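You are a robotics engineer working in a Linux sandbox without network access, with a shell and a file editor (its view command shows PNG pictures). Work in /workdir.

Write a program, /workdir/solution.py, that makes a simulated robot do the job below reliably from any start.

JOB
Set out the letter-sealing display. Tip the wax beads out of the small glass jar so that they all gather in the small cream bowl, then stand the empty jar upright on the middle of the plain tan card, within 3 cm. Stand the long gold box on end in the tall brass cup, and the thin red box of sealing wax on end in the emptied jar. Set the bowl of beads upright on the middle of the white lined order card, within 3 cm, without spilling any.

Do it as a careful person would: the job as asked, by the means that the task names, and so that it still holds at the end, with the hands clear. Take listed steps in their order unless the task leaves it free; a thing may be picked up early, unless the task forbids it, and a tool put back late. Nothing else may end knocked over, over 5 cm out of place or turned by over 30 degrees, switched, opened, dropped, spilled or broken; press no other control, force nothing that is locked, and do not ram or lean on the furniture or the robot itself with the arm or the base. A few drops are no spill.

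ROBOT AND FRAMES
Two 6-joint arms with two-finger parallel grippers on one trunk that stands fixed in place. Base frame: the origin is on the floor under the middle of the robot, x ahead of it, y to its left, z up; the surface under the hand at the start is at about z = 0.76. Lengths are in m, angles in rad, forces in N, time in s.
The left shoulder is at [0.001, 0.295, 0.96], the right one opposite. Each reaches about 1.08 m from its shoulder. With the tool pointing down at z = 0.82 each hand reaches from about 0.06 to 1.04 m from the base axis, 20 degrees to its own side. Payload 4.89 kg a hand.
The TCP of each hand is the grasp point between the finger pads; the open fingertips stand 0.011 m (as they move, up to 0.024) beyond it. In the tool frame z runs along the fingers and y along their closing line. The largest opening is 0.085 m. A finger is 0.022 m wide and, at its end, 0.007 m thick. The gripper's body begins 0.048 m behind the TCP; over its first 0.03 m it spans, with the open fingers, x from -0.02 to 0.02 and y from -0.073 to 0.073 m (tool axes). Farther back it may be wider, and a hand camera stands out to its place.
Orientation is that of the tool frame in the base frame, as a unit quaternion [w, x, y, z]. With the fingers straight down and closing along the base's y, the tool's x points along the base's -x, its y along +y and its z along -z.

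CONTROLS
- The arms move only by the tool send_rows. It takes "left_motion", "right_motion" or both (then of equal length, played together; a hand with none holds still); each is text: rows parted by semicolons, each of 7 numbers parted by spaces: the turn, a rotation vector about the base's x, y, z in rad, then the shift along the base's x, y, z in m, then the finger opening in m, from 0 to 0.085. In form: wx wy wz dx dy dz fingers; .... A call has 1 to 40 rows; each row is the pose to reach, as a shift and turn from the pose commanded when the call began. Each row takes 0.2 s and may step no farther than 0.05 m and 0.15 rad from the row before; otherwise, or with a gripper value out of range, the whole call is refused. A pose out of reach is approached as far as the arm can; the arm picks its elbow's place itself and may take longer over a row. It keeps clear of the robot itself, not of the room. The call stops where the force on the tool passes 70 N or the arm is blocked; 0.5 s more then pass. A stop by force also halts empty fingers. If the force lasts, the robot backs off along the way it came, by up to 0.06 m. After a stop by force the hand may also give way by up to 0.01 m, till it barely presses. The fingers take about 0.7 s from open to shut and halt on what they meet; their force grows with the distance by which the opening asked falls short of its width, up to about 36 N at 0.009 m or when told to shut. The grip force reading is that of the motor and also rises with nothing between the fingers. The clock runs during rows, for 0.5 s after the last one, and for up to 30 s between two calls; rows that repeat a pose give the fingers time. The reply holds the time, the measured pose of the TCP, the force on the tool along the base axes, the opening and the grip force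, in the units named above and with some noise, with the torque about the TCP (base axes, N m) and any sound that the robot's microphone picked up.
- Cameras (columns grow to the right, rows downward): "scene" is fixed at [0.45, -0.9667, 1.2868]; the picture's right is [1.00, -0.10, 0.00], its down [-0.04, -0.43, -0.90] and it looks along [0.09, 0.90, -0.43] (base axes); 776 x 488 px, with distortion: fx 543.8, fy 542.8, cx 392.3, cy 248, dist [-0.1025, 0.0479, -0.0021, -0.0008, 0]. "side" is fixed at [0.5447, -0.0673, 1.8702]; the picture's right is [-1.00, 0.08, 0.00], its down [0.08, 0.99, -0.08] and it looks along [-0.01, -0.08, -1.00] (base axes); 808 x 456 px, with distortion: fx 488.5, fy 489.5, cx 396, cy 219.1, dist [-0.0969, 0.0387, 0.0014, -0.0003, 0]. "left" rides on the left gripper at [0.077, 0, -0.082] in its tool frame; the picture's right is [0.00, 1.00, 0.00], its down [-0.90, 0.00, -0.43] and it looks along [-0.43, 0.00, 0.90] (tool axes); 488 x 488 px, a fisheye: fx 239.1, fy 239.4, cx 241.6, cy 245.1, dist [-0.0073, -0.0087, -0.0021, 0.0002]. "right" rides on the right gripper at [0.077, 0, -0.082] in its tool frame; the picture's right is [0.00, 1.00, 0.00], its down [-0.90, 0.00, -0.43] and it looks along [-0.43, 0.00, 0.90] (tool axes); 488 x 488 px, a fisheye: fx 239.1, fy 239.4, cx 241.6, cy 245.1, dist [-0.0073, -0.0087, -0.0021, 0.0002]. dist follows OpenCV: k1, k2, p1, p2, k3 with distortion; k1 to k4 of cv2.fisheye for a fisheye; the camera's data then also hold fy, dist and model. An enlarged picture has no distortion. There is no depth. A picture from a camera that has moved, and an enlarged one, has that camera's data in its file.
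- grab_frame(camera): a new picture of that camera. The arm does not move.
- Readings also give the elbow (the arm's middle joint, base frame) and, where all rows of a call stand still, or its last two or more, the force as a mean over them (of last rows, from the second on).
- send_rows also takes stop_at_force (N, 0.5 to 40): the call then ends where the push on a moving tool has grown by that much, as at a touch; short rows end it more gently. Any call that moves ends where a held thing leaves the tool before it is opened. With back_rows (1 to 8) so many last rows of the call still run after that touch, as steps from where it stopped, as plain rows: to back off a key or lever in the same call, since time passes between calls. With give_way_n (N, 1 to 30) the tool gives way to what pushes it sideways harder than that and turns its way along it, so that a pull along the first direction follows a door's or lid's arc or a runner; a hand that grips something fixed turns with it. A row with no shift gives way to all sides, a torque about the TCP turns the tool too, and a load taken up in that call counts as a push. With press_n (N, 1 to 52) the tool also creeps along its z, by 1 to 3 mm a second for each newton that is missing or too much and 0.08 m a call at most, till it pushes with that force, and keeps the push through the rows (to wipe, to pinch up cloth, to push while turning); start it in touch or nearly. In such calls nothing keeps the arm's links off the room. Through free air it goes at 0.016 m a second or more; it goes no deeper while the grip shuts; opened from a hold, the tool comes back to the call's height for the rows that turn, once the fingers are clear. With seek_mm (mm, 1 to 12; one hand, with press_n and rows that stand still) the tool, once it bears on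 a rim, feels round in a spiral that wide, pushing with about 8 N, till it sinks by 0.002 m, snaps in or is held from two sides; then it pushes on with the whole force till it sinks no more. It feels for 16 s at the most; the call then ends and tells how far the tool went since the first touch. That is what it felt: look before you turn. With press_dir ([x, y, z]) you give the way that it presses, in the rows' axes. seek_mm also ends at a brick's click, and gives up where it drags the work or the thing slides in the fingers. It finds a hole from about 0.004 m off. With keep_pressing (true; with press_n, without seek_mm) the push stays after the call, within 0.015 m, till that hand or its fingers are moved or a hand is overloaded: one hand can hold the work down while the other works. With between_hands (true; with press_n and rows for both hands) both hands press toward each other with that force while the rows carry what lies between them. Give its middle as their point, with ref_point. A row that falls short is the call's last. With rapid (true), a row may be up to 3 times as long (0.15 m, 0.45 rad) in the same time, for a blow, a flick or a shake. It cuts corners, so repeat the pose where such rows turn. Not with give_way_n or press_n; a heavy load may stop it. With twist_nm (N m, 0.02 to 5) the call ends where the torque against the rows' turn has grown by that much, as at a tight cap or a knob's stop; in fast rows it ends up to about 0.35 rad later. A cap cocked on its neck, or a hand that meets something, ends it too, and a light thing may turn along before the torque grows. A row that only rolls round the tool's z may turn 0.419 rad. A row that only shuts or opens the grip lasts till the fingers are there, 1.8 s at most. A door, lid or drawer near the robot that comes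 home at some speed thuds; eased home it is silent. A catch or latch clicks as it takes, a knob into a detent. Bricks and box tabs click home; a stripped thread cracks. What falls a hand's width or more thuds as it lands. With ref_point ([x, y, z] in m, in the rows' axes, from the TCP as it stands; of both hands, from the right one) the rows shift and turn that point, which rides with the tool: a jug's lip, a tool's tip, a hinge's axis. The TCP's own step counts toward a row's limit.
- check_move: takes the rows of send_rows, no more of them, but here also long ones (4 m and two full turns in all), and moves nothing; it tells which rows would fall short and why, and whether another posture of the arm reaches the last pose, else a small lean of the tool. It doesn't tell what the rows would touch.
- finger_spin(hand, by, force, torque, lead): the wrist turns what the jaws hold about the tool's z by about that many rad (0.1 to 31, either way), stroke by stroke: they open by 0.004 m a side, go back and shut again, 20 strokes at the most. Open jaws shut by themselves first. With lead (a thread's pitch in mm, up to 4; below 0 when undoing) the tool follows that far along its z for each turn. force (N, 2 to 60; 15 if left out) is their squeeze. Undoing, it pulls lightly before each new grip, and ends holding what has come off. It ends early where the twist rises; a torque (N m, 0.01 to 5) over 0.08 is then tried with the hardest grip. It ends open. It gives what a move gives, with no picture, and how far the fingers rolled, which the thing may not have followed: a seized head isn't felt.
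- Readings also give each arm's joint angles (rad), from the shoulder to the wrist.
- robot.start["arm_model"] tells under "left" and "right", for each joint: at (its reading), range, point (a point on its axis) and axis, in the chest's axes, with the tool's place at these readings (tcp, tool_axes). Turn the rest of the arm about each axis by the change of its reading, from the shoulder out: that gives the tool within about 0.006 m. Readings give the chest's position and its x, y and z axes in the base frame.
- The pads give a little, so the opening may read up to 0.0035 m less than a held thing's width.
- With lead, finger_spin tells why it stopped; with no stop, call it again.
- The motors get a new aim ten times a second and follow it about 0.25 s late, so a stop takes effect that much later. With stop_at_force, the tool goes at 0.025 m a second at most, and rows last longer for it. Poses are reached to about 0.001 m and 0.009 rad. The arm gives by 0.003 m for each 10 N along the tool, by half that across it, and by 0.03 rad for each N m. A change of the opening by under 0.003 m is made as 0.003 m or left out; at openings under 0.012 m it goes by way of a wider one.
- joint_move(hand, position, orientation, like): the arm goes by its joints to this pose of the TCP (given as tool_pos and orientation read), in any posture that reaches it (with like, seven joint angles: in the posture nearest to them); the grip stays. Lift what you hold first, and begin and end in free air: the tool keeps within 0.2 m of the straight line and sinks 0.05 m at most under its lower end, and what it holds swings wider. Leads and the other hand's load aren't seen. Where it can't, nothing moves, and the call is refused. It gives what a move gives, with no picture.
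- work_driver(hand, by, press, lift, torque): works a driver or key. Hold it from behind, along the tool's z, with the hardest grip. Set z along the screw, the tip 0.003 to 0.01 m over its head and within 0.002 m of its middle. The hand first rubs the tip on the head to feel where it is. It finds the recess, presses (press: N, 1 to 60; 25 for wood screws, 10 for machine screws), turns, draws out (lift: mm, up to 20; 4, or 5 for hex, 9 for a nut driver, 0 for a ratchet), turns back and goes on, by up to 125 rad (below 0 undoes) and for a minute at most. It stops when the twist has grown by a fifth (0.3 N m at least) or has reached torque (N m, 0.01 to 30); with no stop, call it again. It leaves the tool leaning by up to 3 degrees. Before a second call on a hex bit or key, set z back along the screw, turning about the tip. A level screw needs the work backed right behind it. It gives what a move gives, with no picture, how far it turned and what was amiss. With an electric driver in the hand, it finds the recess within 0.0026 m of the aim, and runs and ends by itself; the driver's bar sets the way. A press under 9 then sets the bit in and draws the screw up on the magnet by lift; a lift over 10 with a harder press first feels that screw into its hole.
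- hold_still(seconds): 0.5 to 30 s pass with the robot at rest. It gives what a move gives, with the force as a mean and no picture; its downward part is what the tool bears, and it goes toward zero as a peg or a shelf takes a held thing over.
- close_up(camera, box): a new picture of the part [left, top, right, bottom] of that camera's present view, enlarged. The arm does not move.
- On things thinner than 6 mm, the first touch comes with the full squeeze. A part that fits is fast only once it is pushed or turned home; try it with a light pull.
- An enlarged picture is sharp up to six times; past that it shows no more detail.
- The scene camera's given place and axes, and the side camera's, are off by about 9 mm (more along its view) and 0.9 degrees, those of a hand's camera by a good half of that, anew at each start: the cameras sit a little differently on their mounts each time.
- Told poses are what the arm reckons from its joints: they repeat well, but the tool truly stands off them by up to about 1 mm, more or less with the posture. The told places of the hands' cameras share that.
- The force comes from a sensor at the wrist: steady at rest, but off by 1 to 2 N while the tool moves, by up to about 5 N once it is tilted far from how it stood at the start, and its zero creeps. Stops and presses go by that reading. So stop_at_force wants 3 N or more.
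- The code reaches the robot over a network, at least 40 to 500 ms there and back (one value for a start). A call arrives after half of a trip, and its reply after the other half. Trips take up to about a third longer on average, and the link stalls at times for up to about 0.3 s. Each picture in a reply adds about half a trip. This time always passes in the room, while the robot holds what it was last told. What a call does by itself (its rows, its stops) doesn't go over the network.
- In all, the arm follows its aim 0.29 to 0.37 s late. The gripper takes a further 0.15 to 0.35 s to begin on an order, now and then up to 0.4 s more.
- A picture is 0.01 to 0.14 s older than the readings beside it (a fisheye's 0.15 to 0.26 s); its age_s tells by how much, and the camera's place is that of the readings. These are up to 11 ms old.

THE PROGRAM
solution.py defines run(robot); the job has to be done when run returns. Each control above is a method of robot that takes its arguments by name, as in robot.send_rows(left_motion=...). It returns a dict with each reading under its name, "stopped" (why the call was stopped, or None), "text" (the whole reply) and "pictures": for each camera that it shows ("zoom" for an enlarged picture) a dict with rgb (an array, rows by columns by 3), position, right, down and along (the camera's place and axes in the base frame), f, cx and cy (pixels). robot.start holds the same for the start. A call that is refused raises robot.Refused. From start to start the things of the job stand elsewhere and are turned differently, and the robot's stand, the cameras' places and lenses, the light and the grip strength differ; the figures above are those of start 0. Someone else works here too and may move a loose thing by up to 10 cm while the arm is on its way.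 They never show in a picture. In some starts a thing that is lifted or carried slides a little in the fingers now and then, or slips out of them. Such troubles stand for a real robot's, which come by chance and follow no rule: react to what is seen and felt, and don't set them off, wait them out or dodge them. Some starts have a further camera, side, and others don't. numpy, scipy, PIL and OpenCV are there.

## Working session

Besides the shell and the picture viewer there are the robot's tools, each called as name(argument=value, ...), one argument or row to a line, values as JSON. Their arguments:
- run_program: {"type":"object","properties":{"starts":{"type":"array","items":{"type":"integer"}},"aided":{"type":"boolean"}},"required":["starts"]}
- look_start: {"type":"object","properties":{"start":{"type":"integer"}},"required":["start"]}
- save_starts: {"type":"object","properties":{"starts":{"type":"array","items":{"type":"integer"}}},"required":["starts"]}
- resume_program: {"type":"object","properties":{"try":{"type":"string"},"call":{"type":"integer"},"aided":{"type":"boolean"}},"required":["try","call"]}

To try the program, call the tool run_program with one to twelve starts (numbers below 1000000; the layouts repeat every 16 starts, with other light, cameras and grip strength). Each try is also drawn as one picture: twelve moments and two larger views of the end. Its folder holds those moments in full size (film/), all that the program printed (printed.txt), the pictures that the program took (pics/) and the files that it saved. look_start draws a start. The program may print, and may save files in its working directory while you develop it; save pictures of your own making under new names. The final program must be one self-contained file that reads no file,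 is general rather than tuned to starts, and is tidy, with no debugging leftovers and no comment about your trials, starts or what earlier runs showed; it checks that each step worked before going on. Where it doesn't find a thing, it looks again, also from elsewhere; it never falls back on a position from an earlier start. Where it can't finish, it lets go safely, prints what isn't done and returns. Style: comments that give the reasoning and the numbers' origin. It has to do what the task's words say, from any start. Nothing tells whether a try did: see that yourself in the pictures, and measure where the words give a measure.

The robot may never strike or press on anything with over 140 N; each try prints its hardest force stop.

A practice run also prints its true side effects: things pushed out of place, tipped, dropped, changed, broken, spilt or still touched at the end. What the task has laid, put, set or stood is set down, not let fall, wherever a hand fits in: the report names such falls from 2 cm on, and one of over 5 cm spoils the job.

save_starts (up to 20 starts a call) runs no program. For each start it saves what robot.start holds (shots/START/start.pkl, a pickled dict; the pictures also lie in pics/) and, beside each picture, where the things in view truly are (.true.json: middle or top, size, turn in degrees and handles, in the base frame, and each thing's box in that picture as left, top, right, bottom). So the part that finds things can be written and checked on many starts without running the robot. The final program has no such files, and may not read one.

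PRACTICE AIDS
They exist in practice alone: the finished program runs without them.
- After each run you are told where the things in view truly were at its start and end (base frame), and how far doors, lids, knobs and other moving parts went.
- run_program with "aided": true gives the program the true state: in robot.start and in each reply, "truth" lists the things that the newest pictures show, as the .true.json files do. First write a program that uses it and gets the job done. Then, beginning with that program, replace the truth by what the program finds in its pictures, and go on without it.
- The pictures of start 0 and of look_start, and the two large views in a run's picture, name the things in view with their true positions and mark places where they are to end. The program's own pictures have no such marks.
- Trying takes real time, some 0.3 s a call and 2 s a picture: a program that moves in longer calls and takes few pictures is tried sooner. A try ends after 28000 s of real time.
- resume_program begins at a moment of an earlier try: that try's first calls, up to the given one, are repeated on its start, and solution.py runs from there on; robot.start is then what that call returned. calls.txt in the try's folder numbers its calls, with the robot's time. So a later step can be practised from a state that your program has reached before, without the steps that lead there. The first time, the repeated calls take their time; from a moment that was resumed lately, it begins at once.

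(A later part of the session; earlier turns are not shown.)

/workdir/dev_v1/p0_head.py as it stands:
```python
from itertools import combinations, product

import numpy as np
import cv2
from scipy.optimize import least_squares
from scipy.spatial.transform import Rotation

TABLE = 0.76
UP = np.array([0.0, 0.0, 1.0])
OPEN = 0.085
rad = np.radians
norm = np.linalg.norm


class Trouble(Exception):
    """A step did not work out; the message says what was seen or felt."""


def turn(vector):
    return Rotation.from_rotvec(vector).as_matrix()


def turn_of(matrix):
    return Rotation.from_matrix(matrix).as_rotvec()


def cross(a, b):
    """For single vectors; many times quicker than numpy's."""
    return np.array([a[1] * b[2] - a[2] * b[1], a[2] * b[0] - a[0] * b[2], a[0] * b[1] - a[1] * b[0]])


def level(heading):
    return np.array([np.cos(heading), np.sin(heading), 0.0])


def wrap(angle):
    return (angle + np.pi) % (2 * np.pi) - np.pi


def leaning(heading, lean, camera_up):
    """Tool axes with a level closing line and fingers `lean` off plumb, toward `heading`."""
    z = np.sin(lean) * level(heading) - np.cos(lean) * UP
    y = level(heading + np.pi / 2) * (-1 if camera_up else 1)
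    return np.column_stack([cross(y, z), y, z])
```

```bash
cd /workdir && wc -l dev/*.py && cat dev/p5_job.py
```

```text
    37 dev/base0.py
    55 dev/dbg.py
    19 dev/e1.py
    30 dev/e2.py
    20 dev/e3.py
    39 dev/e4.py
    31 dev/e5.py
    42 dev/inj.py
    37 dev/inj2.py
    44 dev/p0_head.py
   161 dev/p1_arm.py
   245 dev/p2_view.py
   456 dev/p3_find.py
   219 dev/p4_plan.py
   629 dev/p5_job.py
    33 dev/resume.py
     4 dev/x1.py
     9 dev/x2.py
    10 dev/x3.py
  2120 total


# ---------------------------------------------------------------- the job

KINDS = {"jar": [JAR], "bowl": [BOWL], "cup": [CUP], "tan card": [TAN_CARD], "order card": [ORDER_CARD],
         "gold box": GOLD_BOX, "red box": RED_BOX}
# What goes where, in the order asked; the jar is emptied on its way.
STEPS = {"jar": "tan card", "gold box": "cup", "red box": "jar", "bowl": "order card"}

# Where the right hand's camera looks over the table from (the left one's is mirrored): its place, the
# hand's heading and lean in degrees, and whether the camera is on top. The turns between the views
# are what shows how the camera sits.
SURVEY = [((0.36, -0.25, 1.14), 0, 0, False), ((0.42, -0.04, 1.12), 20, 0, False),
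          ((0.60, -0.20, 1.12), 0, 8, False), ((0.60, -0.06, 1.12), -70, 20, True),
          ((0.84, -0.08, 1.10), -10, 32, True), ((0.86, -0.22, 1.10), 45, 32, True),
          ((0.76, -0.14, 1.12), 70, 25, True), ((0.68, -0.34, 1.12), 90, 25, True),
          ((0.50, -0.36, 1.12), 110, 25, True)]


def cheapest(options):
    return min(options, key=lambda option: option[0])


class Job:
    def __init__(self, robot):
        self.arms = [Arm(robot, side) for side in ("right", "left")]
        self.relief = None
        self.things = {}  # by name, where each thing stands or last stood
        self.lost = set()  # those that have to be looked for before going on
        self.boxed = set()  # the boxes that stand in their vessels
        self.held = None  # the name of what is in a hand
        self.panel = None  # how wide the face of a held box shows
        self.stops = 0  # how often the hand was stopped since it took that
        self.missed = []  # the places and openings of grasps that have failed since the last good one
        self.mishaps = Counter()
        self.poured = False

    def contents(self, vessel):
        return [box for box in self.boxed if STEPS[box] == vessel]

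    def place(self, name, thing):
        for box in self.contents(name):
            self.things[box] = self.things[box].moved(thing.top - self.things[name].top)
        self.things[name] = thing

    # ---- moving about

    def other(self, arm):
        return self.arms[arm is self.arms[0]]

    def space(self, arm, *without):
        without = (*without, self.held, *self.contents(self.held))
        things = [thing for name, thing in self.things.items() if name not in without and thing.kind.solid]
        wall = max([0.97] + [thing.top[0] for thing in self.things.values()]) + 0.035
        return Space(arm, self.other(arm), self.relief, things, wall)

    def park(self, arm):
        if norm(arm.p - parked(arm)[0]) > 0.01:
            arm.go(self.space(arm).route(parked(arm)))
            arm.trail = []

    def travel(self, arm, goal):
        """Take an empty hand through free air; the other arm makes way first."""
        self.park(self.other(arm))
        arm.go(self.space(arm).route(goal))
        arm.trail = []

    # ---- looking

    def survey(self):
        """Look the table over with both hands, to find the things and what stands in the way."""
        views = []
        for arm in self.arms:
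            own = []
            for place, heading, lean, camera_up in SURVEY:
                R = leaning(rad(heading) * arm.mirror[1], rad(lean), camera_up)
                self.travel(arm, (np.array(place) * arm.mirror - R @ arm.camera[0], R))
                own.append(arm.look())
            arm.mount = calibrate(own)
            views += own
        self.take_in(views)

    def take_in(self, views):
        for name, kinds in KINDS.items():
            score, self.things[name] = find(kinds, views)
            if score < CERTAIN:
                self.lost.add(name)
            #DBG
            note("found", name, self.things[name], score=score)
            #END
        self.relief = Relief(views, [thing for name, thing in self.things.items() if name not in self.lost])

    def watch(self, place, earlier=()):
        """Look down on a place with the hand that gets there best, from elsewhere than in earlier views."""
        options = []
        for arm in self.arms:
            space, balls = self.space(arm), hand_balls(OPEN)
            for heading, lean, back, rise in product(HEADINGS[::2], rad([0, 15, 30]), (0, 0.07, 0.14), (0, 0.05, 0.1)):
                R = leaning(heading, lean, True)
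                eye = np.array([*place[:2], TABLE + 0.26 + rise]) - back * level(heading)
                pose = eye - R @ arm.camera[0], R
                # The more the hand leans, the more of the place its fingers hide.
                cost = 5 * back + 3 * rise + lean + norm(pose[0] - arm.p) + space.detour(pose, arm.pose)
                cost += sum(2 * np.exp(-norm(eye[:2] - view.eye[:2]) / 0.05) for view in earlier)
                options.append((cost + space.risk([pose], balls), arm, pose))
        _, arm, pose = cheapest(options)
        self.travel(arm, pose)
        arm.fingers(OPEN)
        return arm.look()

    def uncover(self, view, name):
        """Where its vessel hides a card, no outline is to be expected."""
        for vessel, card in STEPS.items():
            if card == name and vessel not in (*ENDS, *self.lost, self.held):
                view.hide(self.things[vessel].balls())

    def seek(self, name):
        """Look for a thing over the place where it was last, then round that place, then all over the table."""
        last, views, before = self.things[name].top, [], None
        if name in ENDS and norm(last[:2] - self.things[STEPS[name]].top[:2]) < 0.08:
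            # It may have dropped right into its vessel.
            self.lost.remove(name)
            self.boxed.add(name)
            self.verify(name, STEPS[name])
            if name in self.boxed:
                return
        around = [last, last] + [last + 0.12 * level(heading) for heading in rad([180, 270, 90, 0])]
        for place in around + list(product((0.35, 0.6, 0.85), (-0.3, 0, 0.3))):
            views.append(self.watch(place, views))
            self.uncover(views[-1], name)
            # A box may have come down on top of something; it takes all the views round its place to tell.
            if name in ENDS and len(views) < len(around):
                #DBG
                note("seek", name, self.things[name], views[-1], score=0)
                #END
                continue
            score, thing = find(KINDS[name], views, last if len(views) <= len(around) else None, 0.2)
            #DBG
            note("seek", name, thing, views[-1], score=score)
            #END
            if name in ENDS and len(views) == len(around):
                value, raised = fallen(KINDS[name], views, last)
                #DBG
                note("found", name, raised, score=value)
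                note("level", rated(thing, *views)[0])
                #END
                if value > max(FAIR, rated(thing, *views)[0] + 0.1):
                    self.things[name] = raised
                    return self.lost.remove(name)
            # A good match will do once a further view bears it out, unless something else is known to stand there.
            good = score > SURE and before is not None and track(before, views[-1]) and thing.apart(before) < 0.005
            if score > CERTAIN or (good and (thing.kind.round or self.relief.gap(thing.top) > 0)):
                self.place(name, thing)
                self.relief.leave_out([thing])
                return self.lost.remove(name)
            before = thing
        raise Trouble(f"the {name} isn't to be seen")

    def spot(self, view, name):
        """Look for a thing where it was, else near there; returns how far it has moved, None if it isn't seen."""
        last = self.things[name]
        self.uncover(view, name)
        thing, score = track(last, view), 1.0
        if thing is None:
            score, thing = find(KINDS[name], [view], last.top)
        #DBG
        note("spot", name, thing, view, last, score=score)
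        #END
        moved = thing.apart(last) if thing.kind is last.kind else np.inf
        # Even a poor match is no chance when the best of a whole search lies just where the thing was.
        if score < (0.3 if moved < 0.004 else SURE if last.kind.round else CERTAIN):
            return None
        if moved > 0.01:
            self.relief.leave_out([thing])
        # Heights are good to 2 mm, and a slanting line of sight turns that into an error of place.
        sight = view.eye - thing.top
        slant = norm(sight[:2]) / sight[2]
        if slant < 0.65 or moved > 0.003 + 0.002 * slant:
            self.place(name, thing)
        return moved

    def box_in_hand(self, arm, view):
        """A held box as a close-up shows it. When it slips, it swings down about the pads' lowest corners."""
        taken, last = (load.carried(view.tool_at, view.tool_axes) for load in (arm.grip.load, arm.load))
        pads, (length, width) = view.tool_at + view.tool_axes @ [-0.008, 0, 0.017], taken.kind.size
        corners = np.array(list(product((-0.15 * length, length / 2 + 0.025), (-0.8 * width, 0.8 * width), [0])))
        guesses = [taken.swung(pads, swing * taken.axes[:, 1]) for swing in rad([0, 25, 50] if self.panel else [0])]
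        # A guess had better be 10 degrees short of the swing than beyond it, where the view grazes its face.
        for box in sorted(guesses, key=lambda guess: -guess.axes[:, 0] @ last.axes @ [1, 0, 0.18]):
            near = arm.close_up(view.pixel(box.world(corners)))
            found = stripe(box, near, self.panel or width - 2 * taken.kind.border)
            #DBG
            note("zoom", None, from_stripe(box, near, *found, self.panel or found[1].mean()) if found else box, near, box, score=stripe.last[2] if found else -1, panel=self.panel)
            #END
            if found:
                # At the first look the box still lies on the table, so the face shows at its true size.
                self.panel = self.panel or found[1].mean()
                seen = from_stripe(box, near, *found, self.panel)
                if seen.axes[:, 0] @ box.axes[:, 0] > np.cos(rad(30)):
                    # Its weight only draws it outward; if it seems to have slid in, a crease was taken for its end.
                    inward = (box.top - pads) @ box.axes[:, 0] - (seen.top - pads) @ seen.axes[:, 0]
                    return seen.moved(inward * seen.axes[:, 0]) if inward > 0.007 else seen
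        return last

    def check_load(self, arm):
        """Measure how the load lies in the fingers now; returns the view, with the load masked out."""
        view = arm.look()
        if not arm.holding():
            raise Trouble(f"the {self.held} slipped out of the fingers")
        tool = view.tool_at, view.tool_axes
        load = arm.load.carried(*tool)
        if load.kind.round:
            load = settled(load, view, empty=self.held == "jar" and self.poured and not self.contents("jar"))
        elif load.kind is not RED_BOX[1]:
            # Held across its lettered face, the red box can only swing the way in which the jar has room to spare.
            load = self.box_in_hand(arm, view)
        #DBG
        note("held", None, load, view, arm.load.carried(*tool))
        #END
        arm.load = load.in_hand(*tool)
        view.hide(load.balls())
        return view

    # ---- choosing

    def best_pour(self, space, load, near=None):
        """(cost, heading) of the best way to pour; the shorter the full jar's way there, the better."""
        balls = np.vstack([hand_balls(0.064), load.balls(0.03, 0.002)])
        ways = [(heading, pouring(load, self.things["bowl"], heading, POUR[:, 0])) for heading in HEADINGS]
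        return cheapest((space.risk(poses, balls) + space.detour(poses[0], near)
                         + 4 * norm(poses[0][0] - self.things["jar"].top), heading) for heading, poses in ways)

    def best_stand(self, space, grip, load, target, near=None):
        """(cost, heading) of the best way to stand a load on or in its target, and to get away again."""
        balls = hand_balls(grip.opening)
        options = []
        for heading in HEADINGS:
            p, R = standing(load, target, heading)
            hang = options[0][2] if options else sinking(load, target, heading, grip.release)[2]
            poses = grip.way_out(p + hang * UP, R)
            options.append((space.risk(poses, balls) + space.detour(poses[0], near) + 40 * hang + (hang / 0.016) ** 4, heading, hang))
        return cheapest(options)[:2]

    def doubt(self, grip, thing):
        """A cost for coming in at about the same place and with about the same opening as a grasp that failed."""
        return sum(1.5 * np.exp(-norm(grip.poses(thing)[0][0] - p) / 0.02 - abs(grip.opening - opening) / 0.003)
                   for p, opening in self.missed)

    def best_grasp(self, name, choice, later):
        """(cost, arm, grip, the thing turned to suit) of the best way to take a thing, from a choice of grips.

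        later(arm, grip) gives the cost of what is to follow, and the pose at which that begins.
        """
        thing, options = self.things[name], []
        for arm in self.arms:
            space = self.space(arm, name)
            for grip in choice:
                balls = hand_balls(grip.opening)
                ways = [(grip.cost + space.risk(grip.poses(spun), balls) + self.doubt(grip, spun), spun)
                        for spun in spins(thing)]
                options.append((cheapest(ways)[0], arm, grip, space, ways))
        best = (np.inf, None, None, None)
        for least, arm, grip, space, ways in sorted(options, key=lambda option: option[0]):
            if least < best[0]:
                rest, pose = later(arm, grip)
                best = cheapest([best] + [(cost + rest + space.detour(grip.poses(spun)[-1], pose), arm, grip, spun)
                                          for cost, spun in ways])
        return best

    def any_grasp(self, name):
        """The best way to take a box that will barely leave the table, for which nearly any grip will do."""
        choice = box_grips(self.things[name].kind, (0.003, 0.008, 0.02, 0.035, 0.05), (-12, 0, 15, 30))
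        return self.best_grasp(name, choice, lambda arm, grip: (0.0, None))

    def to_stand(self, name, target):
        def later(arm, grip):
            cost, heading = self.best_stand(self.space(arm, name, target), grip, grip.load, self.things[target])
            return cost, standing(grip.load, self.things[target], heading)
        return later

    def to_pour(self, arm, grip):
        cost, heading = self.best_pour(self.space(arm, "jar", "bowl"), grip.load)
< truncated lines 304-334 >
..., 60]):
                p, R = origin.swung(edge, tilt * origin.axes[:, 1]).moved(shift).tool_pose(arm.load)
                risk = space.risk([(p, R), (p + 0.05 * UP, R)], balls)
                options.append((min(risk, 100) + tight + 20 * far + 8 * tilt, (p, R)))
        return cheapest(options)[1]

    # ---- handling

    def take(self, name, grasp):
        """Grasp a thing. It or a neighbour may be moved meanwhile, so look again at each stop on the way in."""
        cost, arm, grip, thing = grasp
        #DBG
        note("grasp", name, cost, arm, grip, thing)
        #END
        if cost == np.inf:
            self.lost.add(name)
            raise Trouble(f"there is no room to take the {name}")
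        self.missed.append((grip.poses(thing)[0][0], grip.opening))
        self.travel(arm, grip.poses(thing)[0])
        arm.fingers(grip.opening)
        for stop, pace in ((1, dict(speed=0.06)), (2, dict(speed=0.02, stop_at_force=4))):
            view = arm.look()
            moved = self.spot(view, name)
            if moved is None or moved > 0.008:
                self.lost.add(name)
                raise Trouble(f"the {name} isn't where it was")
            for other, last in list(self.things.items()):
                near = other not in (name, *self.boxed) and last.kind.solid and norm(last.top - thing.top) < 0.25
                if near and (self.spot(view, other) or 0) > 0.01:
                    raise Trouble(f"the {other} has been moved")
            thing = cheapest((norm(turn_of(spun.axes @ thing.axes.T)), spun) for spun in spins(self.things[name]))[1]
            arm.go([grip.poses(thing)[stop]], **pace)
        width = arm.fingers(0)
        #DBG
        note("width", width, arm.read("grip_force"))
        #END
        if abs(width - grip.width) > 0.0035:
            arm.fingers(grip.opening)
            self.lost.add(name)
            raise Trouble(f"the fingers closed to {1000 * width:.0f} mm on the {name}")
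        arm.opening = max(0.0, width - 0.01)
        arm.grip, arm.load, arm.trail = grip, grip.load, []
        self.things[name], self.held, self.panel, self.stops, self.missed = thing, name, None, 0, []
        return arm

    def carry(self, arm, target, choose, hover):
        """Bring the load to its target in legs of some 12 cm, with a look at both after each.

        choose(space) gives the cost and heading of the best way to end; hover(heading) is where that begins.
        Returns that heading, and whether the target was seen from there.
        """
        heading, path = None, []
        for _ in range(12):
            load = arm.load
            moved = self.spot(self.check_load(arm), target)
            # A slide of 13 mm leaves a vessel half of its bite; just off the table, a fresh grasp is soon had.
            # A box whose far end has come down by 55 mm hangs by a corner.
            just_lifted = arm.load.carried(*arm.pose).apart(self.things[self.held]) < 0.03
            if arm.load.apart(arm.grip.load) > (0.013 if just_lifted and load.kind.round else 0.055):
                self.lost.add(self.held)
                raise Trouble(f"the {self.held} has slid in the fingers")
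            if heading is None or max(moved or 0, 2 * arm.load.apart(load)) > 0.01:
                (cost, heading), path = choose(self.space(arm, target)), []
                #DBG
                note("aim", target, cost, np.degrees(heading))
                #END
                if cost == np.inf:
                    raise Trouble(f"there is no room at the {target}")
            p, R = hover(heading)
            if norm(p - arm.p) < 0.008 and norm(turn_of(R @ arm.R.T)) < 0.1:
                return heading, moved is not None
            path = path or self.space(arm).route((p, R))
            legs = np.ceil(sum(norm(b[0] - a[0]) for a, b in zip(path, path[1:])) / 0.12 + 0.01)
            count = int(np.ceil(len(path) / legs))
            arm.go(path[:count], speed=0.1, spin=0.45)
            arm.trail, path = [], path[count:]
        raise Trouble(f"the {self.held} didn't get to the {target}")

    def lower(self, arm, p, R, beyond):
        """Sink to a pose and up to `beyond` past it, till the load is felt to touch; returns the height left."""
        if not arm.follow([(p + 0.006 * UP, R)], speed=0.02, stop_at_force=4):
            arm.follow([(p - beyond * UP, R)], speed=0.005, stop_at_force=3)
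        #DBG
        note("down", arm.p[2] - p[2], arm.read("wrist_force"), arm.read("wrist_torque"))
        note("low", None, arm.load.carried(*arm.pose), arm.look())
        #END
        if not arm.holding():
            raise Trouble(f"the {self.held} slipped out of the fingers")
        return arm.p[2] - p[2]

    def let_go(self, arm):
        grip, thing, shut = arm.grip, arm.load.carried(*arm.pose), arm.opening
        self.place(self.held, thing if self.held in self.boxed else thing.grounded())
        self.held = arm.grip = arm.load = None
        # Fingers that fall short of their opening have jammed inside a rim, and would lift the vessel with them.
        for _ in range(3):
            if arm.fingers(grip.release) > grip.release - 0.0009:
                break
            #DBG
            note("JAM", arm.width)
            #END
            arm.fingers(shut)
            arm.follow([(arm.p + 0.004 * UP, arm.R)], speed=0.02)
        else:
            arm.fingers(grip.width + 0.002)
        #DBG
        note("released", arm.width, grip.release)
        #END
        arm.follow(filter(arm.reaches, grip.way_out(*arm.pose)[1:]), speed=0.04)
        arm.trail = []

    def put_back(self, arm):
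        """Set the load down about where it was taken from; with no way there, straight down."""
        name = self.held
        self.check_load(arm)
        p, R = self.best_rest(arm)
        try:
            arm.go(self.space(arm).route((p + (0.07 if name in ENDS else 0.022) * UP, R)), speed=0.1, spin=0.45)
        except Trouble:
            p, R = arm.p - (arm.load.carried(*arm.pose).balls(0.02, 0)[:, 2].min() - TABLE) * UP, arm.R
        self.lower(arm, p, R, 0.006)
        self.let_go(arm)
        self.lost.add(name)

    def shift(self, name, grasp, neighbour):
        """Move a box a little aside."""
        arm = self.take(name, grasp)
        (p, R), shift = arm.pose, self.best_shift(arm, self.things[neighbour])
        #DBG
        note("shift", shift)
        #END
        arm.go([(p + 0.004 * UP, R)], speed=0.02)
        arm.follow([(p + shift + 0.004 * UP, R)], speed=0.02, stop_at_force=4)
        arm.follow([(arm.p - 0.008 * UP, R)], speed=0.005, stop_at_force=3)
        self.let_go(arm)
        if self.spot(arm.look(), name) is None:
            self.lost.add(name)
            raise Trouble(f"the {name} isn't where it was put")

    def fetch(self, name, target):
        """Take a thing and lift it; beside a box, first make room for an open finger (14 mm and 5 mm of play)."""
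        def plan():
            later = self.to_stand(name, target) if self.poured else self.to_pour
            return self.best_grasp(name, grips(self.things[name].kind), later)

        if name in ENDS:
            other, = set(ENDS) - {name}
            if other not in self.boxed and self.things[name].gap(self.things[other].balls(0.01, 0)[:, :3]).min() < 0.019:
                self.shift(other, self.any_grasp(other), name)
            # A grasp costs about 4 more where the fingers have no play at all; then the box is first drawn out.
            if plan()[0] > self.any_grasp(name)[0] + 5.5:
                self.shift(name, self.any_grasp(name), other)
        arm = self.take(name, plan())
        self.check_load(arm)
        # A vessel only has to clear the table; a box has to come out from between its neighbours.
        p, R = arm.pose
        rises = [0.055 * UP, 0.09 * UP - 0.03 * R[:, 2]] if name in ENDS else [0.022 * UP]
        arm.go([(p + rise, R) for rise in rises], speed=0.05)
        arm.trail = []
        return arm

    def pour(self, arm):
        way = lambda heading, first, last: pouring(arm.load, self.things["bowl"], heading, np.linspace(first, last, 13))
        heading, _ = self.carry(arm, "bowl", lambda space: self.best_pour(space, arm.load, arm.pose),
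                                lambda heading: way(heading, 0, 0)[0])
        # At 45 degrees nothing runs out yet, and the camera looks straight down on the bowl.
        arm.go(way(heading, 0, 45), speed=0.06, spin=0.3)
        moved = self.spot(self.check_load(arm), "bowl")
        if moved is None or moved > 0.01:
            raise Trouble("the bowl isn't under the jar")
        arm.go(way(heading, 45, 125), speed=0.03, spin=0.1)
        arm.play([arm.pose] * 5)
        arm.go(way(heading, 125, 0), speed=0.08, spin=0.45)
        arm.trail = []
        self.poured = True

    def put(self, arm, name, target):
        """Stand the load on or in its target, let go and draw back."""
        grip, is_box = arm.grip, name in ENDS

        def choose(space):
            return self.best_stand(space, grip, arm.load, self.things[target], arm.pose)

        def hover(heading):
            p, R = standing(arm.load, self.things[target], heading)
            return p + (self.things[target].kind.height + 0.015 if is_box else 0.022) * UP, R

        # The red box has only 4 mm of play in the jar's mouth. If it meets the rim, try that much to either side.
        for aside in (0, -0.004, 0.004):
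            heading, seen = self.carry(arm, target, choose, hover)
            # The load may hide a card, which is checked afterwards; but no box goes down on a guess.
            if is_box and not seen:
                raise Trouble(f"the {target} isn't under the {name}")
            p, R, hang = sinking(arm.load, self.things[target].moved(aside * level(heading)), heading, grip.release)
            #DBG
            note("hang", hang, aside)
            #END
            arm.go([(np.append(p[:2], arm.p[2]), R)], speed=0.03, spin=0.2)
            # Fingers that meet the rim a little early leave the box only a short way to settle.
            if self.lower(arm, p, R, 0.0 if hang > 0.002 else 0.004 if is_box else 0.012) + hang < 0.02:
                self.boxed |= {name} & set(ENDS)
                return self.let_go(arm)
            arm.back_out()
        self.lost.add(target)
        raise Trouble(f"the {name} didn't go down far enough")

    def missing(self, view, vessel, other):
        """Which of the two a view doesn't show in place: a vessel, or else the box in it or the card under it."""
        if self.spot(view, vessel) is None:
            return vessel
        if other in ENDS:
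            score, end = find([ENDS[other]], [view], self.things[vessel].top, 0.03)
            #DBG
            note("end", other, None, view, score=score)
            #END
            if score < 0.5:
                return other
            self.things[other] = end
            return None
        #DBG
        note("beads", vessel, beads(self.things[vessel], view))
        #END
        if vessel == "jar" and not self.contents(vessel) and beads(self.things[vessel], view) > 0.008:
            self.poured = False
        return other if self.spot(view, other) is None else None

    def verify(self, name, target):
        """See from above that a step has come out right; what one view doesn't show, two more may."""
        vessel, other = (target, name) if name in ENDS else (name, target)
        views = []
        for _ in range(3):
            views.append(self.watch(self.things[vessel].top, views))
            missing = self.missing(views[-1], vessel, other)
            if missing is None:
                return
        self.boxed.discard(missing)
        self.lost.add(missing)

    # ---- the whole

    def undone(self):
        """The steps that are still to do; a vessel counts as placed within 2 of the 3 cm allowed."""
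        def done(name, target):
            if name in ENDS:
                return name in self.boxed
            return (self.poured and name != self.held and not self.lost & {name, target}
                    and norm(self.things[name].top[:2] - self.things[target].top[:2]) < 0.02)
        return [(name, target) for name, target in STEPS.items() if not done(name, target)]

    def advance(self):
        """Do what comes next, from whatever state things are in; returns whether the job is seen to be done."""
        arm = next((arm for arm in self.arms if arm.load), None)
        if self.relief is None:
            self.survey()
        elif arm and (self.lost or self.held != self.undone()[0][0]):
            self.put_back(arm)
        elif self.lost:
            self.seek(min(self.lost))
        elif self.undone():
            name, target = self.undone()[0]
            arm = arm or self.fetch(name, target)
            if not self.poured:
                self.pour(arm)
            self.put(arm, name, target)
            self.verify(name, target)
        else:
            # Someone may have moved a thing since it was set out.
            for name in ("gold box", "red box", "jar"):
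                self.verify(name, STEPS[name])
            return not self.undone() and not self.lost
        return False

    def recover(self):
        """After a mishap, get the hands back into free air and note what has to be looked for."""
        for arm in self.arms:
            if arm.load:
                #DBG
                note("mishap", self.held, arm.load.carried(*arm.pose), arm.look())
                note("width", arm.width, arm.read("grip_force"), arm.p)
                #END
                name = self.held
                arm.fingers(arm.opening)
                self.stops += 1
                if not arm.holding():
                    self.let_go(arm)
                    self.lost.add(name)
                elif self.stops > 1:
                    self.lost.add(STEPS[name] if self.poured else "bowl")
            arm.back_out()

    def attempt(self, action, *arguments):
        try:
            return action(*arguments)
        except Trouble as trouble:
            print("Mishap:", trouble)
            self.mishaps[str(trouble)] += 1
            #DBG
            note("TROUBLE", trouble)
            #END
            self.recover()
            return False


def run(robot):
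    job = Job(robot)
    # A job without mishaps takes 6 rounds; each mishap takes 2 to 4 more. One that keeps coming back ends it.
    for _ in range(40):
        done = job.attempt(job.advance)
        if done or max(job.mishaps.values(), default=0) >= 4:
            break
    for arm in job.arms:
        if arm.load:
            job.attempt(job.put_back, arm)
        job.attempt(job.park, arm)
    if not done:
        left = ([] if job.poured else ["beads to bowl"]) + [f"{name} to {target}" for name, target in job.undone()]
        print("Not done:", ", ".join(left + [f"finding the {name}" for name in sorted(job.lost)]) or "the last check")
```

```bash
cd /workdir && cat dev/p0_head.py dev/p2_view.py
```

```text
from collections import Counter
from copy import copy
from itertools import combinations, product

import numpy as np
import cv2
from scipy.linalg import block_diag
from scipy.optimize import least_squares
from scipy.spatial.transform import Rotation

TABLE = 0.76
UP = np.array([0.0, 0.0, 1.0])
OPEN = 0.085
rad = np.radians
norm = np.linalg.norm


class Trouble(Exception):
    """A step did not work out; the message says what was seen or felt."""


def turn(vector):
    return Rotation.from_rotvec(vector).as_matrix()


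def turn_of(matrix):
    return Rotation.from_matrix(matrix).as_rotvec()


def cross(a, b):
    """For single vectors; many times quicker than numpy's."""
    return np.array([a[1] * b[2] - a[2] * b[1], a[2] * b[0] - a[0] * b[2], a[0] * b[1] - a[1] * b[0]])


def level(heading):
    return np.array([np.cos(heading), np.sin(heading), 0.0])


def leaning(heading, lean, camera_up):
    """Tool axes with a level closing line and fingers `lean` off plumb, toward `heading`."""
    z = np.sin(lean) * level(heading) - np.cos(lean) * UP
    y = level(heading + np.pi / 2) * (-1 if camera_up else 1)
    return np.column_stack([cross(y, z), y, z])


# ---------------------------------------------------------------- the hand's shape

def tip_reach(opening):
    """How far the fingertips stand beyond the TCP: they swing on a 57.5 mm link (11 to 24 mm)."""
    return np.sqrt(0.0575 ** 2 - (opening / 2 - 0.0055) ** 2) - 0.033


def hand_balls(opening):
    """The gripper as balls (x, y, z, radius) in the tool frame, from its stated sizes and pictures."""
    tip, half = tip_reach(opening), opening / 2
    pad = [(x, 0.0035, s, 0.0035) for x in (-0.0075, 0, 0.0075) for s in np.arange(0.0035, 0.035, 0.007)]
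    # From 6.5 mm above the tip a bracket, 7 mm thick, backs the pad; it ends in the pins of the linkage.
    bracket = [(x, 0.0105, s, 0.0035) for x in (-0.0035, 0.0035) for s in np.arange(0.01, 0.04, 0.007)]
    pins = [(x, y, s, 0.006) for x in (-0.008, 0, 0.008) for y, s in ((0.007, 0.045), (0.016, 0.048), (0.025, 0.051))]
    side = [(x, half + y, tip - s, radius) for x, y, s, radius in pad + bracket + pins]
    side += [(0, half / 2 + 0.038, -0.052, 0.015), (0, half / 2 + 0.012, -0.05, 0.018), (0, 0.048, -0.08, 0.021)]
    middle = [(0, 0, -0.082, 0.03), (0, 0, -0.118, 0.04), (0, 0, -0.155, 0.04), (0, 0, -0.195, 0.045),
              (-0.04, 0, -0.103, 0.024), (0.08, 0, -0.102, 0.022)]
    return np.array(side + [(x, -y, z, r) for x, y, z, r in side] + middle)


def placed(balls, p, R):
    return np.column_stack([balls[:, :3] @ R.T + p, balls[:, 3]])


# ---------------------------------------------------------------- pictures

def camera_pose(picture):
    u, _, vt = np.linalg.svd(np.column_stack([picture["right"], picture["down"], picture["along"]]))
    return np.array(picture["position"], float), u @ vt


class View:
    """One picture of a hand's camera: a fisheye picture, or a close-up, which has no distortion."""

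    def __init__(self, picture, camera_in_tool, mount, opening):
        self.rgb = picture["rgb"].astype(np.float32)
        self.told = camera_pose(picture)
        self.tool_axes = self.told[1] @ camera_in_tool[1].T
        self.tool_at = self.told[0] - self.tool_axes @ camera_in_tool[0]
        self.focal = np.array([picture["f"], picture.get("fy", picture["f"])])
        self.middle = np.array([picture["cx"], picture["cy"]])
        self.bend = picture.get("dist")
        self.hand = hand_balls(opening)[:-1]
        self.set_mount(mount)
        self.mask()

    def set_mount(self, mount):
        """Correct the told pose by a turn and a shift in the camera's own axes."""
        self.R = self.told[1] @ turn(mount[:3])
        self.eye = self.told[0] + self.told[1] @ mount[3:]

    def mask(self):
        """Mark the pixels that show the room: not the lens's rim or the gripper."""
        rows, columns = self.rgb.shape[:2]
        off_middle = np.hypot(*np.meshgrid(np.arange(columns) - columns / 2, np.arange(rows) - rows / 2))
        self.free = np.float32(off_middle < (np.inf if self.bend is None else 0.485 * columns))
        self.hide(placed(self.hand, self.tool_at, self.tool_axes))

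    def hide(self, balls):
        """Leave out the pixels that show these balls, and 2 mm around them."""
        rows, columns = self.free.shape
        rays = self.own_ray(np.dstack(np.meshgrid(np.arange(0.5, columns, 2), np.arange(0.5, rows, 2))))
        middles = (balls[:, :3] - self.eye) @ self.R
        edge = np.sqrt(np.maximum(norm(middles, axis=1) ** 2 - (balls[:, 3] + 0.002) ** 2, 0))
        free = np.float32(np.all(rays @ middles.T < edge, axis=-1))
        self.free *= cv2.resize(free, (columns, rows), interpolation=cv2.INTER_NEAREST)

    def stretch(self, angle):
        if self.bend is None:
            return np.tan(angle) / angle
        a2, k = angle * angle, self.bend
        return 1 + a2 * (k[0] + a2 * (k[1] + a2 * (k[2] + a2 * k[3])))

    def pixel(self, points):
        q = (points - self.eye) @ self.R
        out = np.hypot(q[..., 0], q[..., 1]) + 1e-12
        angle = np.minimum(np.arctan2(out, q[..., 2]), 1.5)
        return q[..., :2] * (angle * self.stretch(angle) / out)[..., None] * self.focal + self.middle

    def own_ray(self, pixels):
        m = (np.asarray(pixels, float) - self.middle) / self.focal
        out = np.hypot(m[..., 0], m[..., 1]) + 1e-12
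        angle = np.arctan(out)
        for _ in range(0 if self.bend is None else 6):
            angle = out / self.stretch(angle)
        return np.concatenate([m * (np.sin(angle) / out)[..., None], np.cos(angle)[..., None]], -1)

    def at_pixels(self, pixels, blur=0.0):
        """Colours at a 2-d array of pixel places, and whether each shows the room."""
        image = cv2.GaussianBlur(self.rgb, (0, 0), blur) if blur > 0.3 else self.rgb
        u, v = (np.ascontiguousarray(pixels[..., k], np.float32) for k in (0, 1))
        return cv2.remap(image, u, v, cv2.INTER_LINEAR), cv2.remap(self.free, u, v, cv2.INTER_LINEAR) > 0.99

    def colours(self, points):
        return self.at_pixels(self.pixel(points))

    def plan(self, grid, z):
        """The picture redrawn from straight above, true to scale for whatever lies at height z."""
        coarse = np.dstack([grid.coarse, np.full(grid.coarse.shape[:2], z)])
        pixels = cv2.resize(self.pixel(coarse).astype(np.float32), grid.shape[::-1])
        rgb, free = self.at_pixels(pixels, 0.4 * grid.cell * self.focal[0] / max(self.eye[2] - z, 0.08))
        free[:3], free[-3:], free[:, :3], free[:, -3:] = False, False, False, False
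        return rgb, free


class Grid:
    """Square cells on the table; rows run along x, columns along y."""

    def __init__(self, low, high, cell):
        self.cell = cell
        blocks = np.ceil((np.array(high) - low) / (4 * cell)).astype(int)
        self.shape = tuple(4 * blocks)
        lay = lambda n, size: np.dstack(np.meshgrid(*[low[k] + (np.arange(n[k]) + 0.5) * size for k in (0, 1)],
                                                    indexing="ij"))
        self.xy, self.coarse = lay(self.shape, cell), lay(blocks, 4 * cell)

    def distance(self, place):
        return np.hypot(self.xy[..., 0] - place[0], self.xy[..., 1] - place[1]).astype(np.float32)


def calibrate(views):
    """Find how a hand's camera really sits: rays to the same mark in two pictures have to meet."""
    sift, marks, pairs = cv2.SIFT_create(contrastThreshold=0.015), [], []
    for view in views:
        room = cv2.erode(view.free, np.ones((21, 21))).astype(np.uint8)
        keys, looks = sift.detectAndCompute(view.rgb.mean(2).astype(np.uint8), room)
        if len(keys) < 10:
            raise Trouble("a hand's camera shows nothing to go by")
        # OpenCV's SIFT reports places a quarter pixel too far right and down.
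        marks.append((view.own_ray(np.array([k.pt for k in keys]) - 0.25), np.sqrt(looks / looks.sum(1)[:, None])))
    for i, j in combinations(range(len(views)), 2):
        alike = marks[i][1] @ marks[j][1].T
        best = alike.argmax(1)
        gaps = 1 + np.partition(-alike, 1, axis=1)[:, :2]
        good = (alike.argmax(0)[best] == np.arange(len(best))) & (gaps[:, 0] < 0.72 * gaps[:, 1])
        pairs += [(i, j, *marks[i][0][k], *marks[j][0][best[k]]) for k in np.nonzero(good)[0]]
    pairs = np.array(pairs)
    first, second = pairs[:, :2].T.astype(int)

    def misses(mount):
        for view in views:
            view.set_mount(mount)
        axes, eyes = np.array([v.R for v in views]), np.array([v.eye for v in views])
        a = np.einsum("nij,nj->ni", axes[first], pairs[:, 2:5])
        b = np.einsum("nij,nj->ni", axes[second], pairs[:, 5:8])
        base, n = eyes[second] - eyes[first], np.cross(a, b)
        size = norm(n, axis=1) + 1e-9
        along_a, along_b = ((np.cross(base, ray) * n).sum(1) / size ** 2 for ray in (b, a))
        return (base * n).sum(1) / size / np.hypot(along_a, along_b), eyes[first, 2] + along_a * a[:, 2]

    # A match is good to about half a pixel (0.002 rad); mounts are off by up to about 0.02 rad and 0.02 m.
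    mount = np.zeros(6)
    for limit in (0.06, 0.015, 0.006, 0.004):
        miss, height = misses(mount)
        kept = (abs(miss) < limit) & (abs(height - TABLE - 0.1) < 0.15)
        if kept.sum() < 100:
            raise Trouble("too few marks to calibrate a hand's camera")
        mount = least_squares(lambda m: np.concatenate([misses(m)[0][kept] / 0.002, m / 0.03]), mount,
                              loss="soft_l1", f_scale=limit / 0.008, x_scale=0.01).x
    for view in views:
        view.set_mount(mount)
        view.mask()
    return mount


def outside(across, along):
    """Signed distance to a corner, from the signed distances to its two faces."""
    return np.hypot(np.maximum(across, 0), np.maximum(along, 0)) + np.minimum(np.maximum(across, along), 0)


class Relief:
    """What stands on the table besides the job's things: each cell at the height where all views agree."""

    grid = Grid((0.16, -0.56), (1.12, 0.56), 0.0025)
    heights = np.arange(TABLE, TABLE + 0.18, 0.005)

    def __init__(self, views, things):
        self.layer, self.sure = self.sweep(views)
        self.leave_out(things)

    def leave_out(self, things):
        """Take these things out of the relief: they are known better by their outlines, and they move."""
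        layer, sure = self.layer, self.sure
        points = np.dstack([self.grid.xy, self.heights[layer]])
        for thing in things:
            around, over = thing.beside(points), points[..., 2] - thing.top[2]
            if thing.kind.round:
                sure &= (around > 0.012) | ((around > 0) & (over > 0.02))
            elif thing.kind.solid:
                sure &= (around > 0.008) | ((around > -0.003) & (over > 0.008))
        # Chance matches are single cells, or specks of about a square centimetre thrice as high as all around them.
        shifts = list(product(range(-3, 4), repeat=2))
        sure = sure & (sum(np.roll(sure, s, (0, 1)) & (abs(np.roll(layer, s, (0, 1)) - layer) <= 1) for s in shifts) >= 7)
        company = [cv2.boxFilter(np.float32(sure & (3 * layer > k)), -1, (25, 25), normalize=False)
                   for k in range(len(self.heights))]
        sure &= np.take_along_axis(np.array(company), layer[None], 0)[0] >= 24
        way_to = lambda cells: cv2.distanceTransform((~cells).astype(np.uint8), cv2.DIST_L2, 5).clip(0, 200)
        # Plain faces only match along their edges and print; a gap too narrow for a finger is filled in.
        solid = [cv2.morphologyEx(np.uint8(sure & (layer >= k)), cv2.MORPH_CLOSE, np.ones((5, 5))) > 0
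                 for k in range(len(self.heights))]
        # The matching window, which reaches two cells to each side, draws every outline that much too fat.
        self.flat = (np.dstack([way_to(cells) - way_to(~cells) for cells in solid]) + 1.8) * self.grid.cell

    def cells(self, places):
        index = np.rint((places - self.grid.xy[0, 0]) / self.grid.cell).astype(int)
        return tuple(np.clip(index[..., k], 0, self.grid.shape[k] - 1) for k in (0, 1))

    def sweep(self, views):
        """For each cell the index of its best height, and whether something is sure to be there."""
        grid, heights = self.grid, self.heights
        mean = lambda image: cv2.blur(image, (5, 5))
        near = [grid.distance(view.eye) < 0.33 for view in views]
        agree = []
        for z in heights:
            total, squares, count = (np.zeros(grid.shape, np.float32) for _ in range(3))
            for view, close in zip(views, near):
                rgb, free = view.plan(grid, z)
                seen = close & (cv2.erode(free.astype(np.uint8), np.ones((7, 7))) > 0)
                grey = np.sqrt(0.5 * (rgb[..., 0] + rgb[..., 1]))
                detail = grey - mean(grey)
                detail *= seen / np.sqrt(np.abs(mean(detail * detail)) + 0.15 ** 2)
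                total, squares, count = total + detail, squares + detail * detail, count + seen
            # Mean correlation over all pairs of views; few views agree by chance, so they count for less.
            agree.append((total * total - squares) / (count * (count - 1) + 10))
        scores = np.array([mean(layer) for layer in agree])
        layer, best = scores.argmax(0), scores.max(0)
        # Near the cameras the views overlap less and chance matches are more common.
        least = np.interp(heights[layer], (TABLE + 0.11, TABLE + 0.17), (0.23, 0.36))
        sure = (best > least) & (np.take_along_axis(np.array(agree), layer[None], 0)[0] > least) & (layer >= 2)
        # A ghost is made of edges that lie elsewhere: along its lines of sight there is a better match.
        points = np.column_stack([grid.xy[sure], heights[layer[sure]]])
        votes, voters = 0, 0
        for view, close in zip(views, near):
            along = (heights - view.eye[2]) / (points[:, 2:] - view.eye[2])
            rows, columns = self.cells(view.eye[:2] + along[..., None] * (points[:, None, :2] - view.eye[:2]))
            rival = scores[np.arange(len(heights)), rows, columns].max(1)
            voter = close[sure] & view.colours(points[None])[1][0]
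            votes, voters = votes + (voter & (rival < best[sure] + 0.03)), voters + voter
        sure[sure] = (votes >= 3) & (2 * votes > voters)
        return layer, sure

    def gap(self, points):
        return outside(self.flat[self.cells(points[..., :2])], points[..., 2:] - self.heights).min(-1)
```

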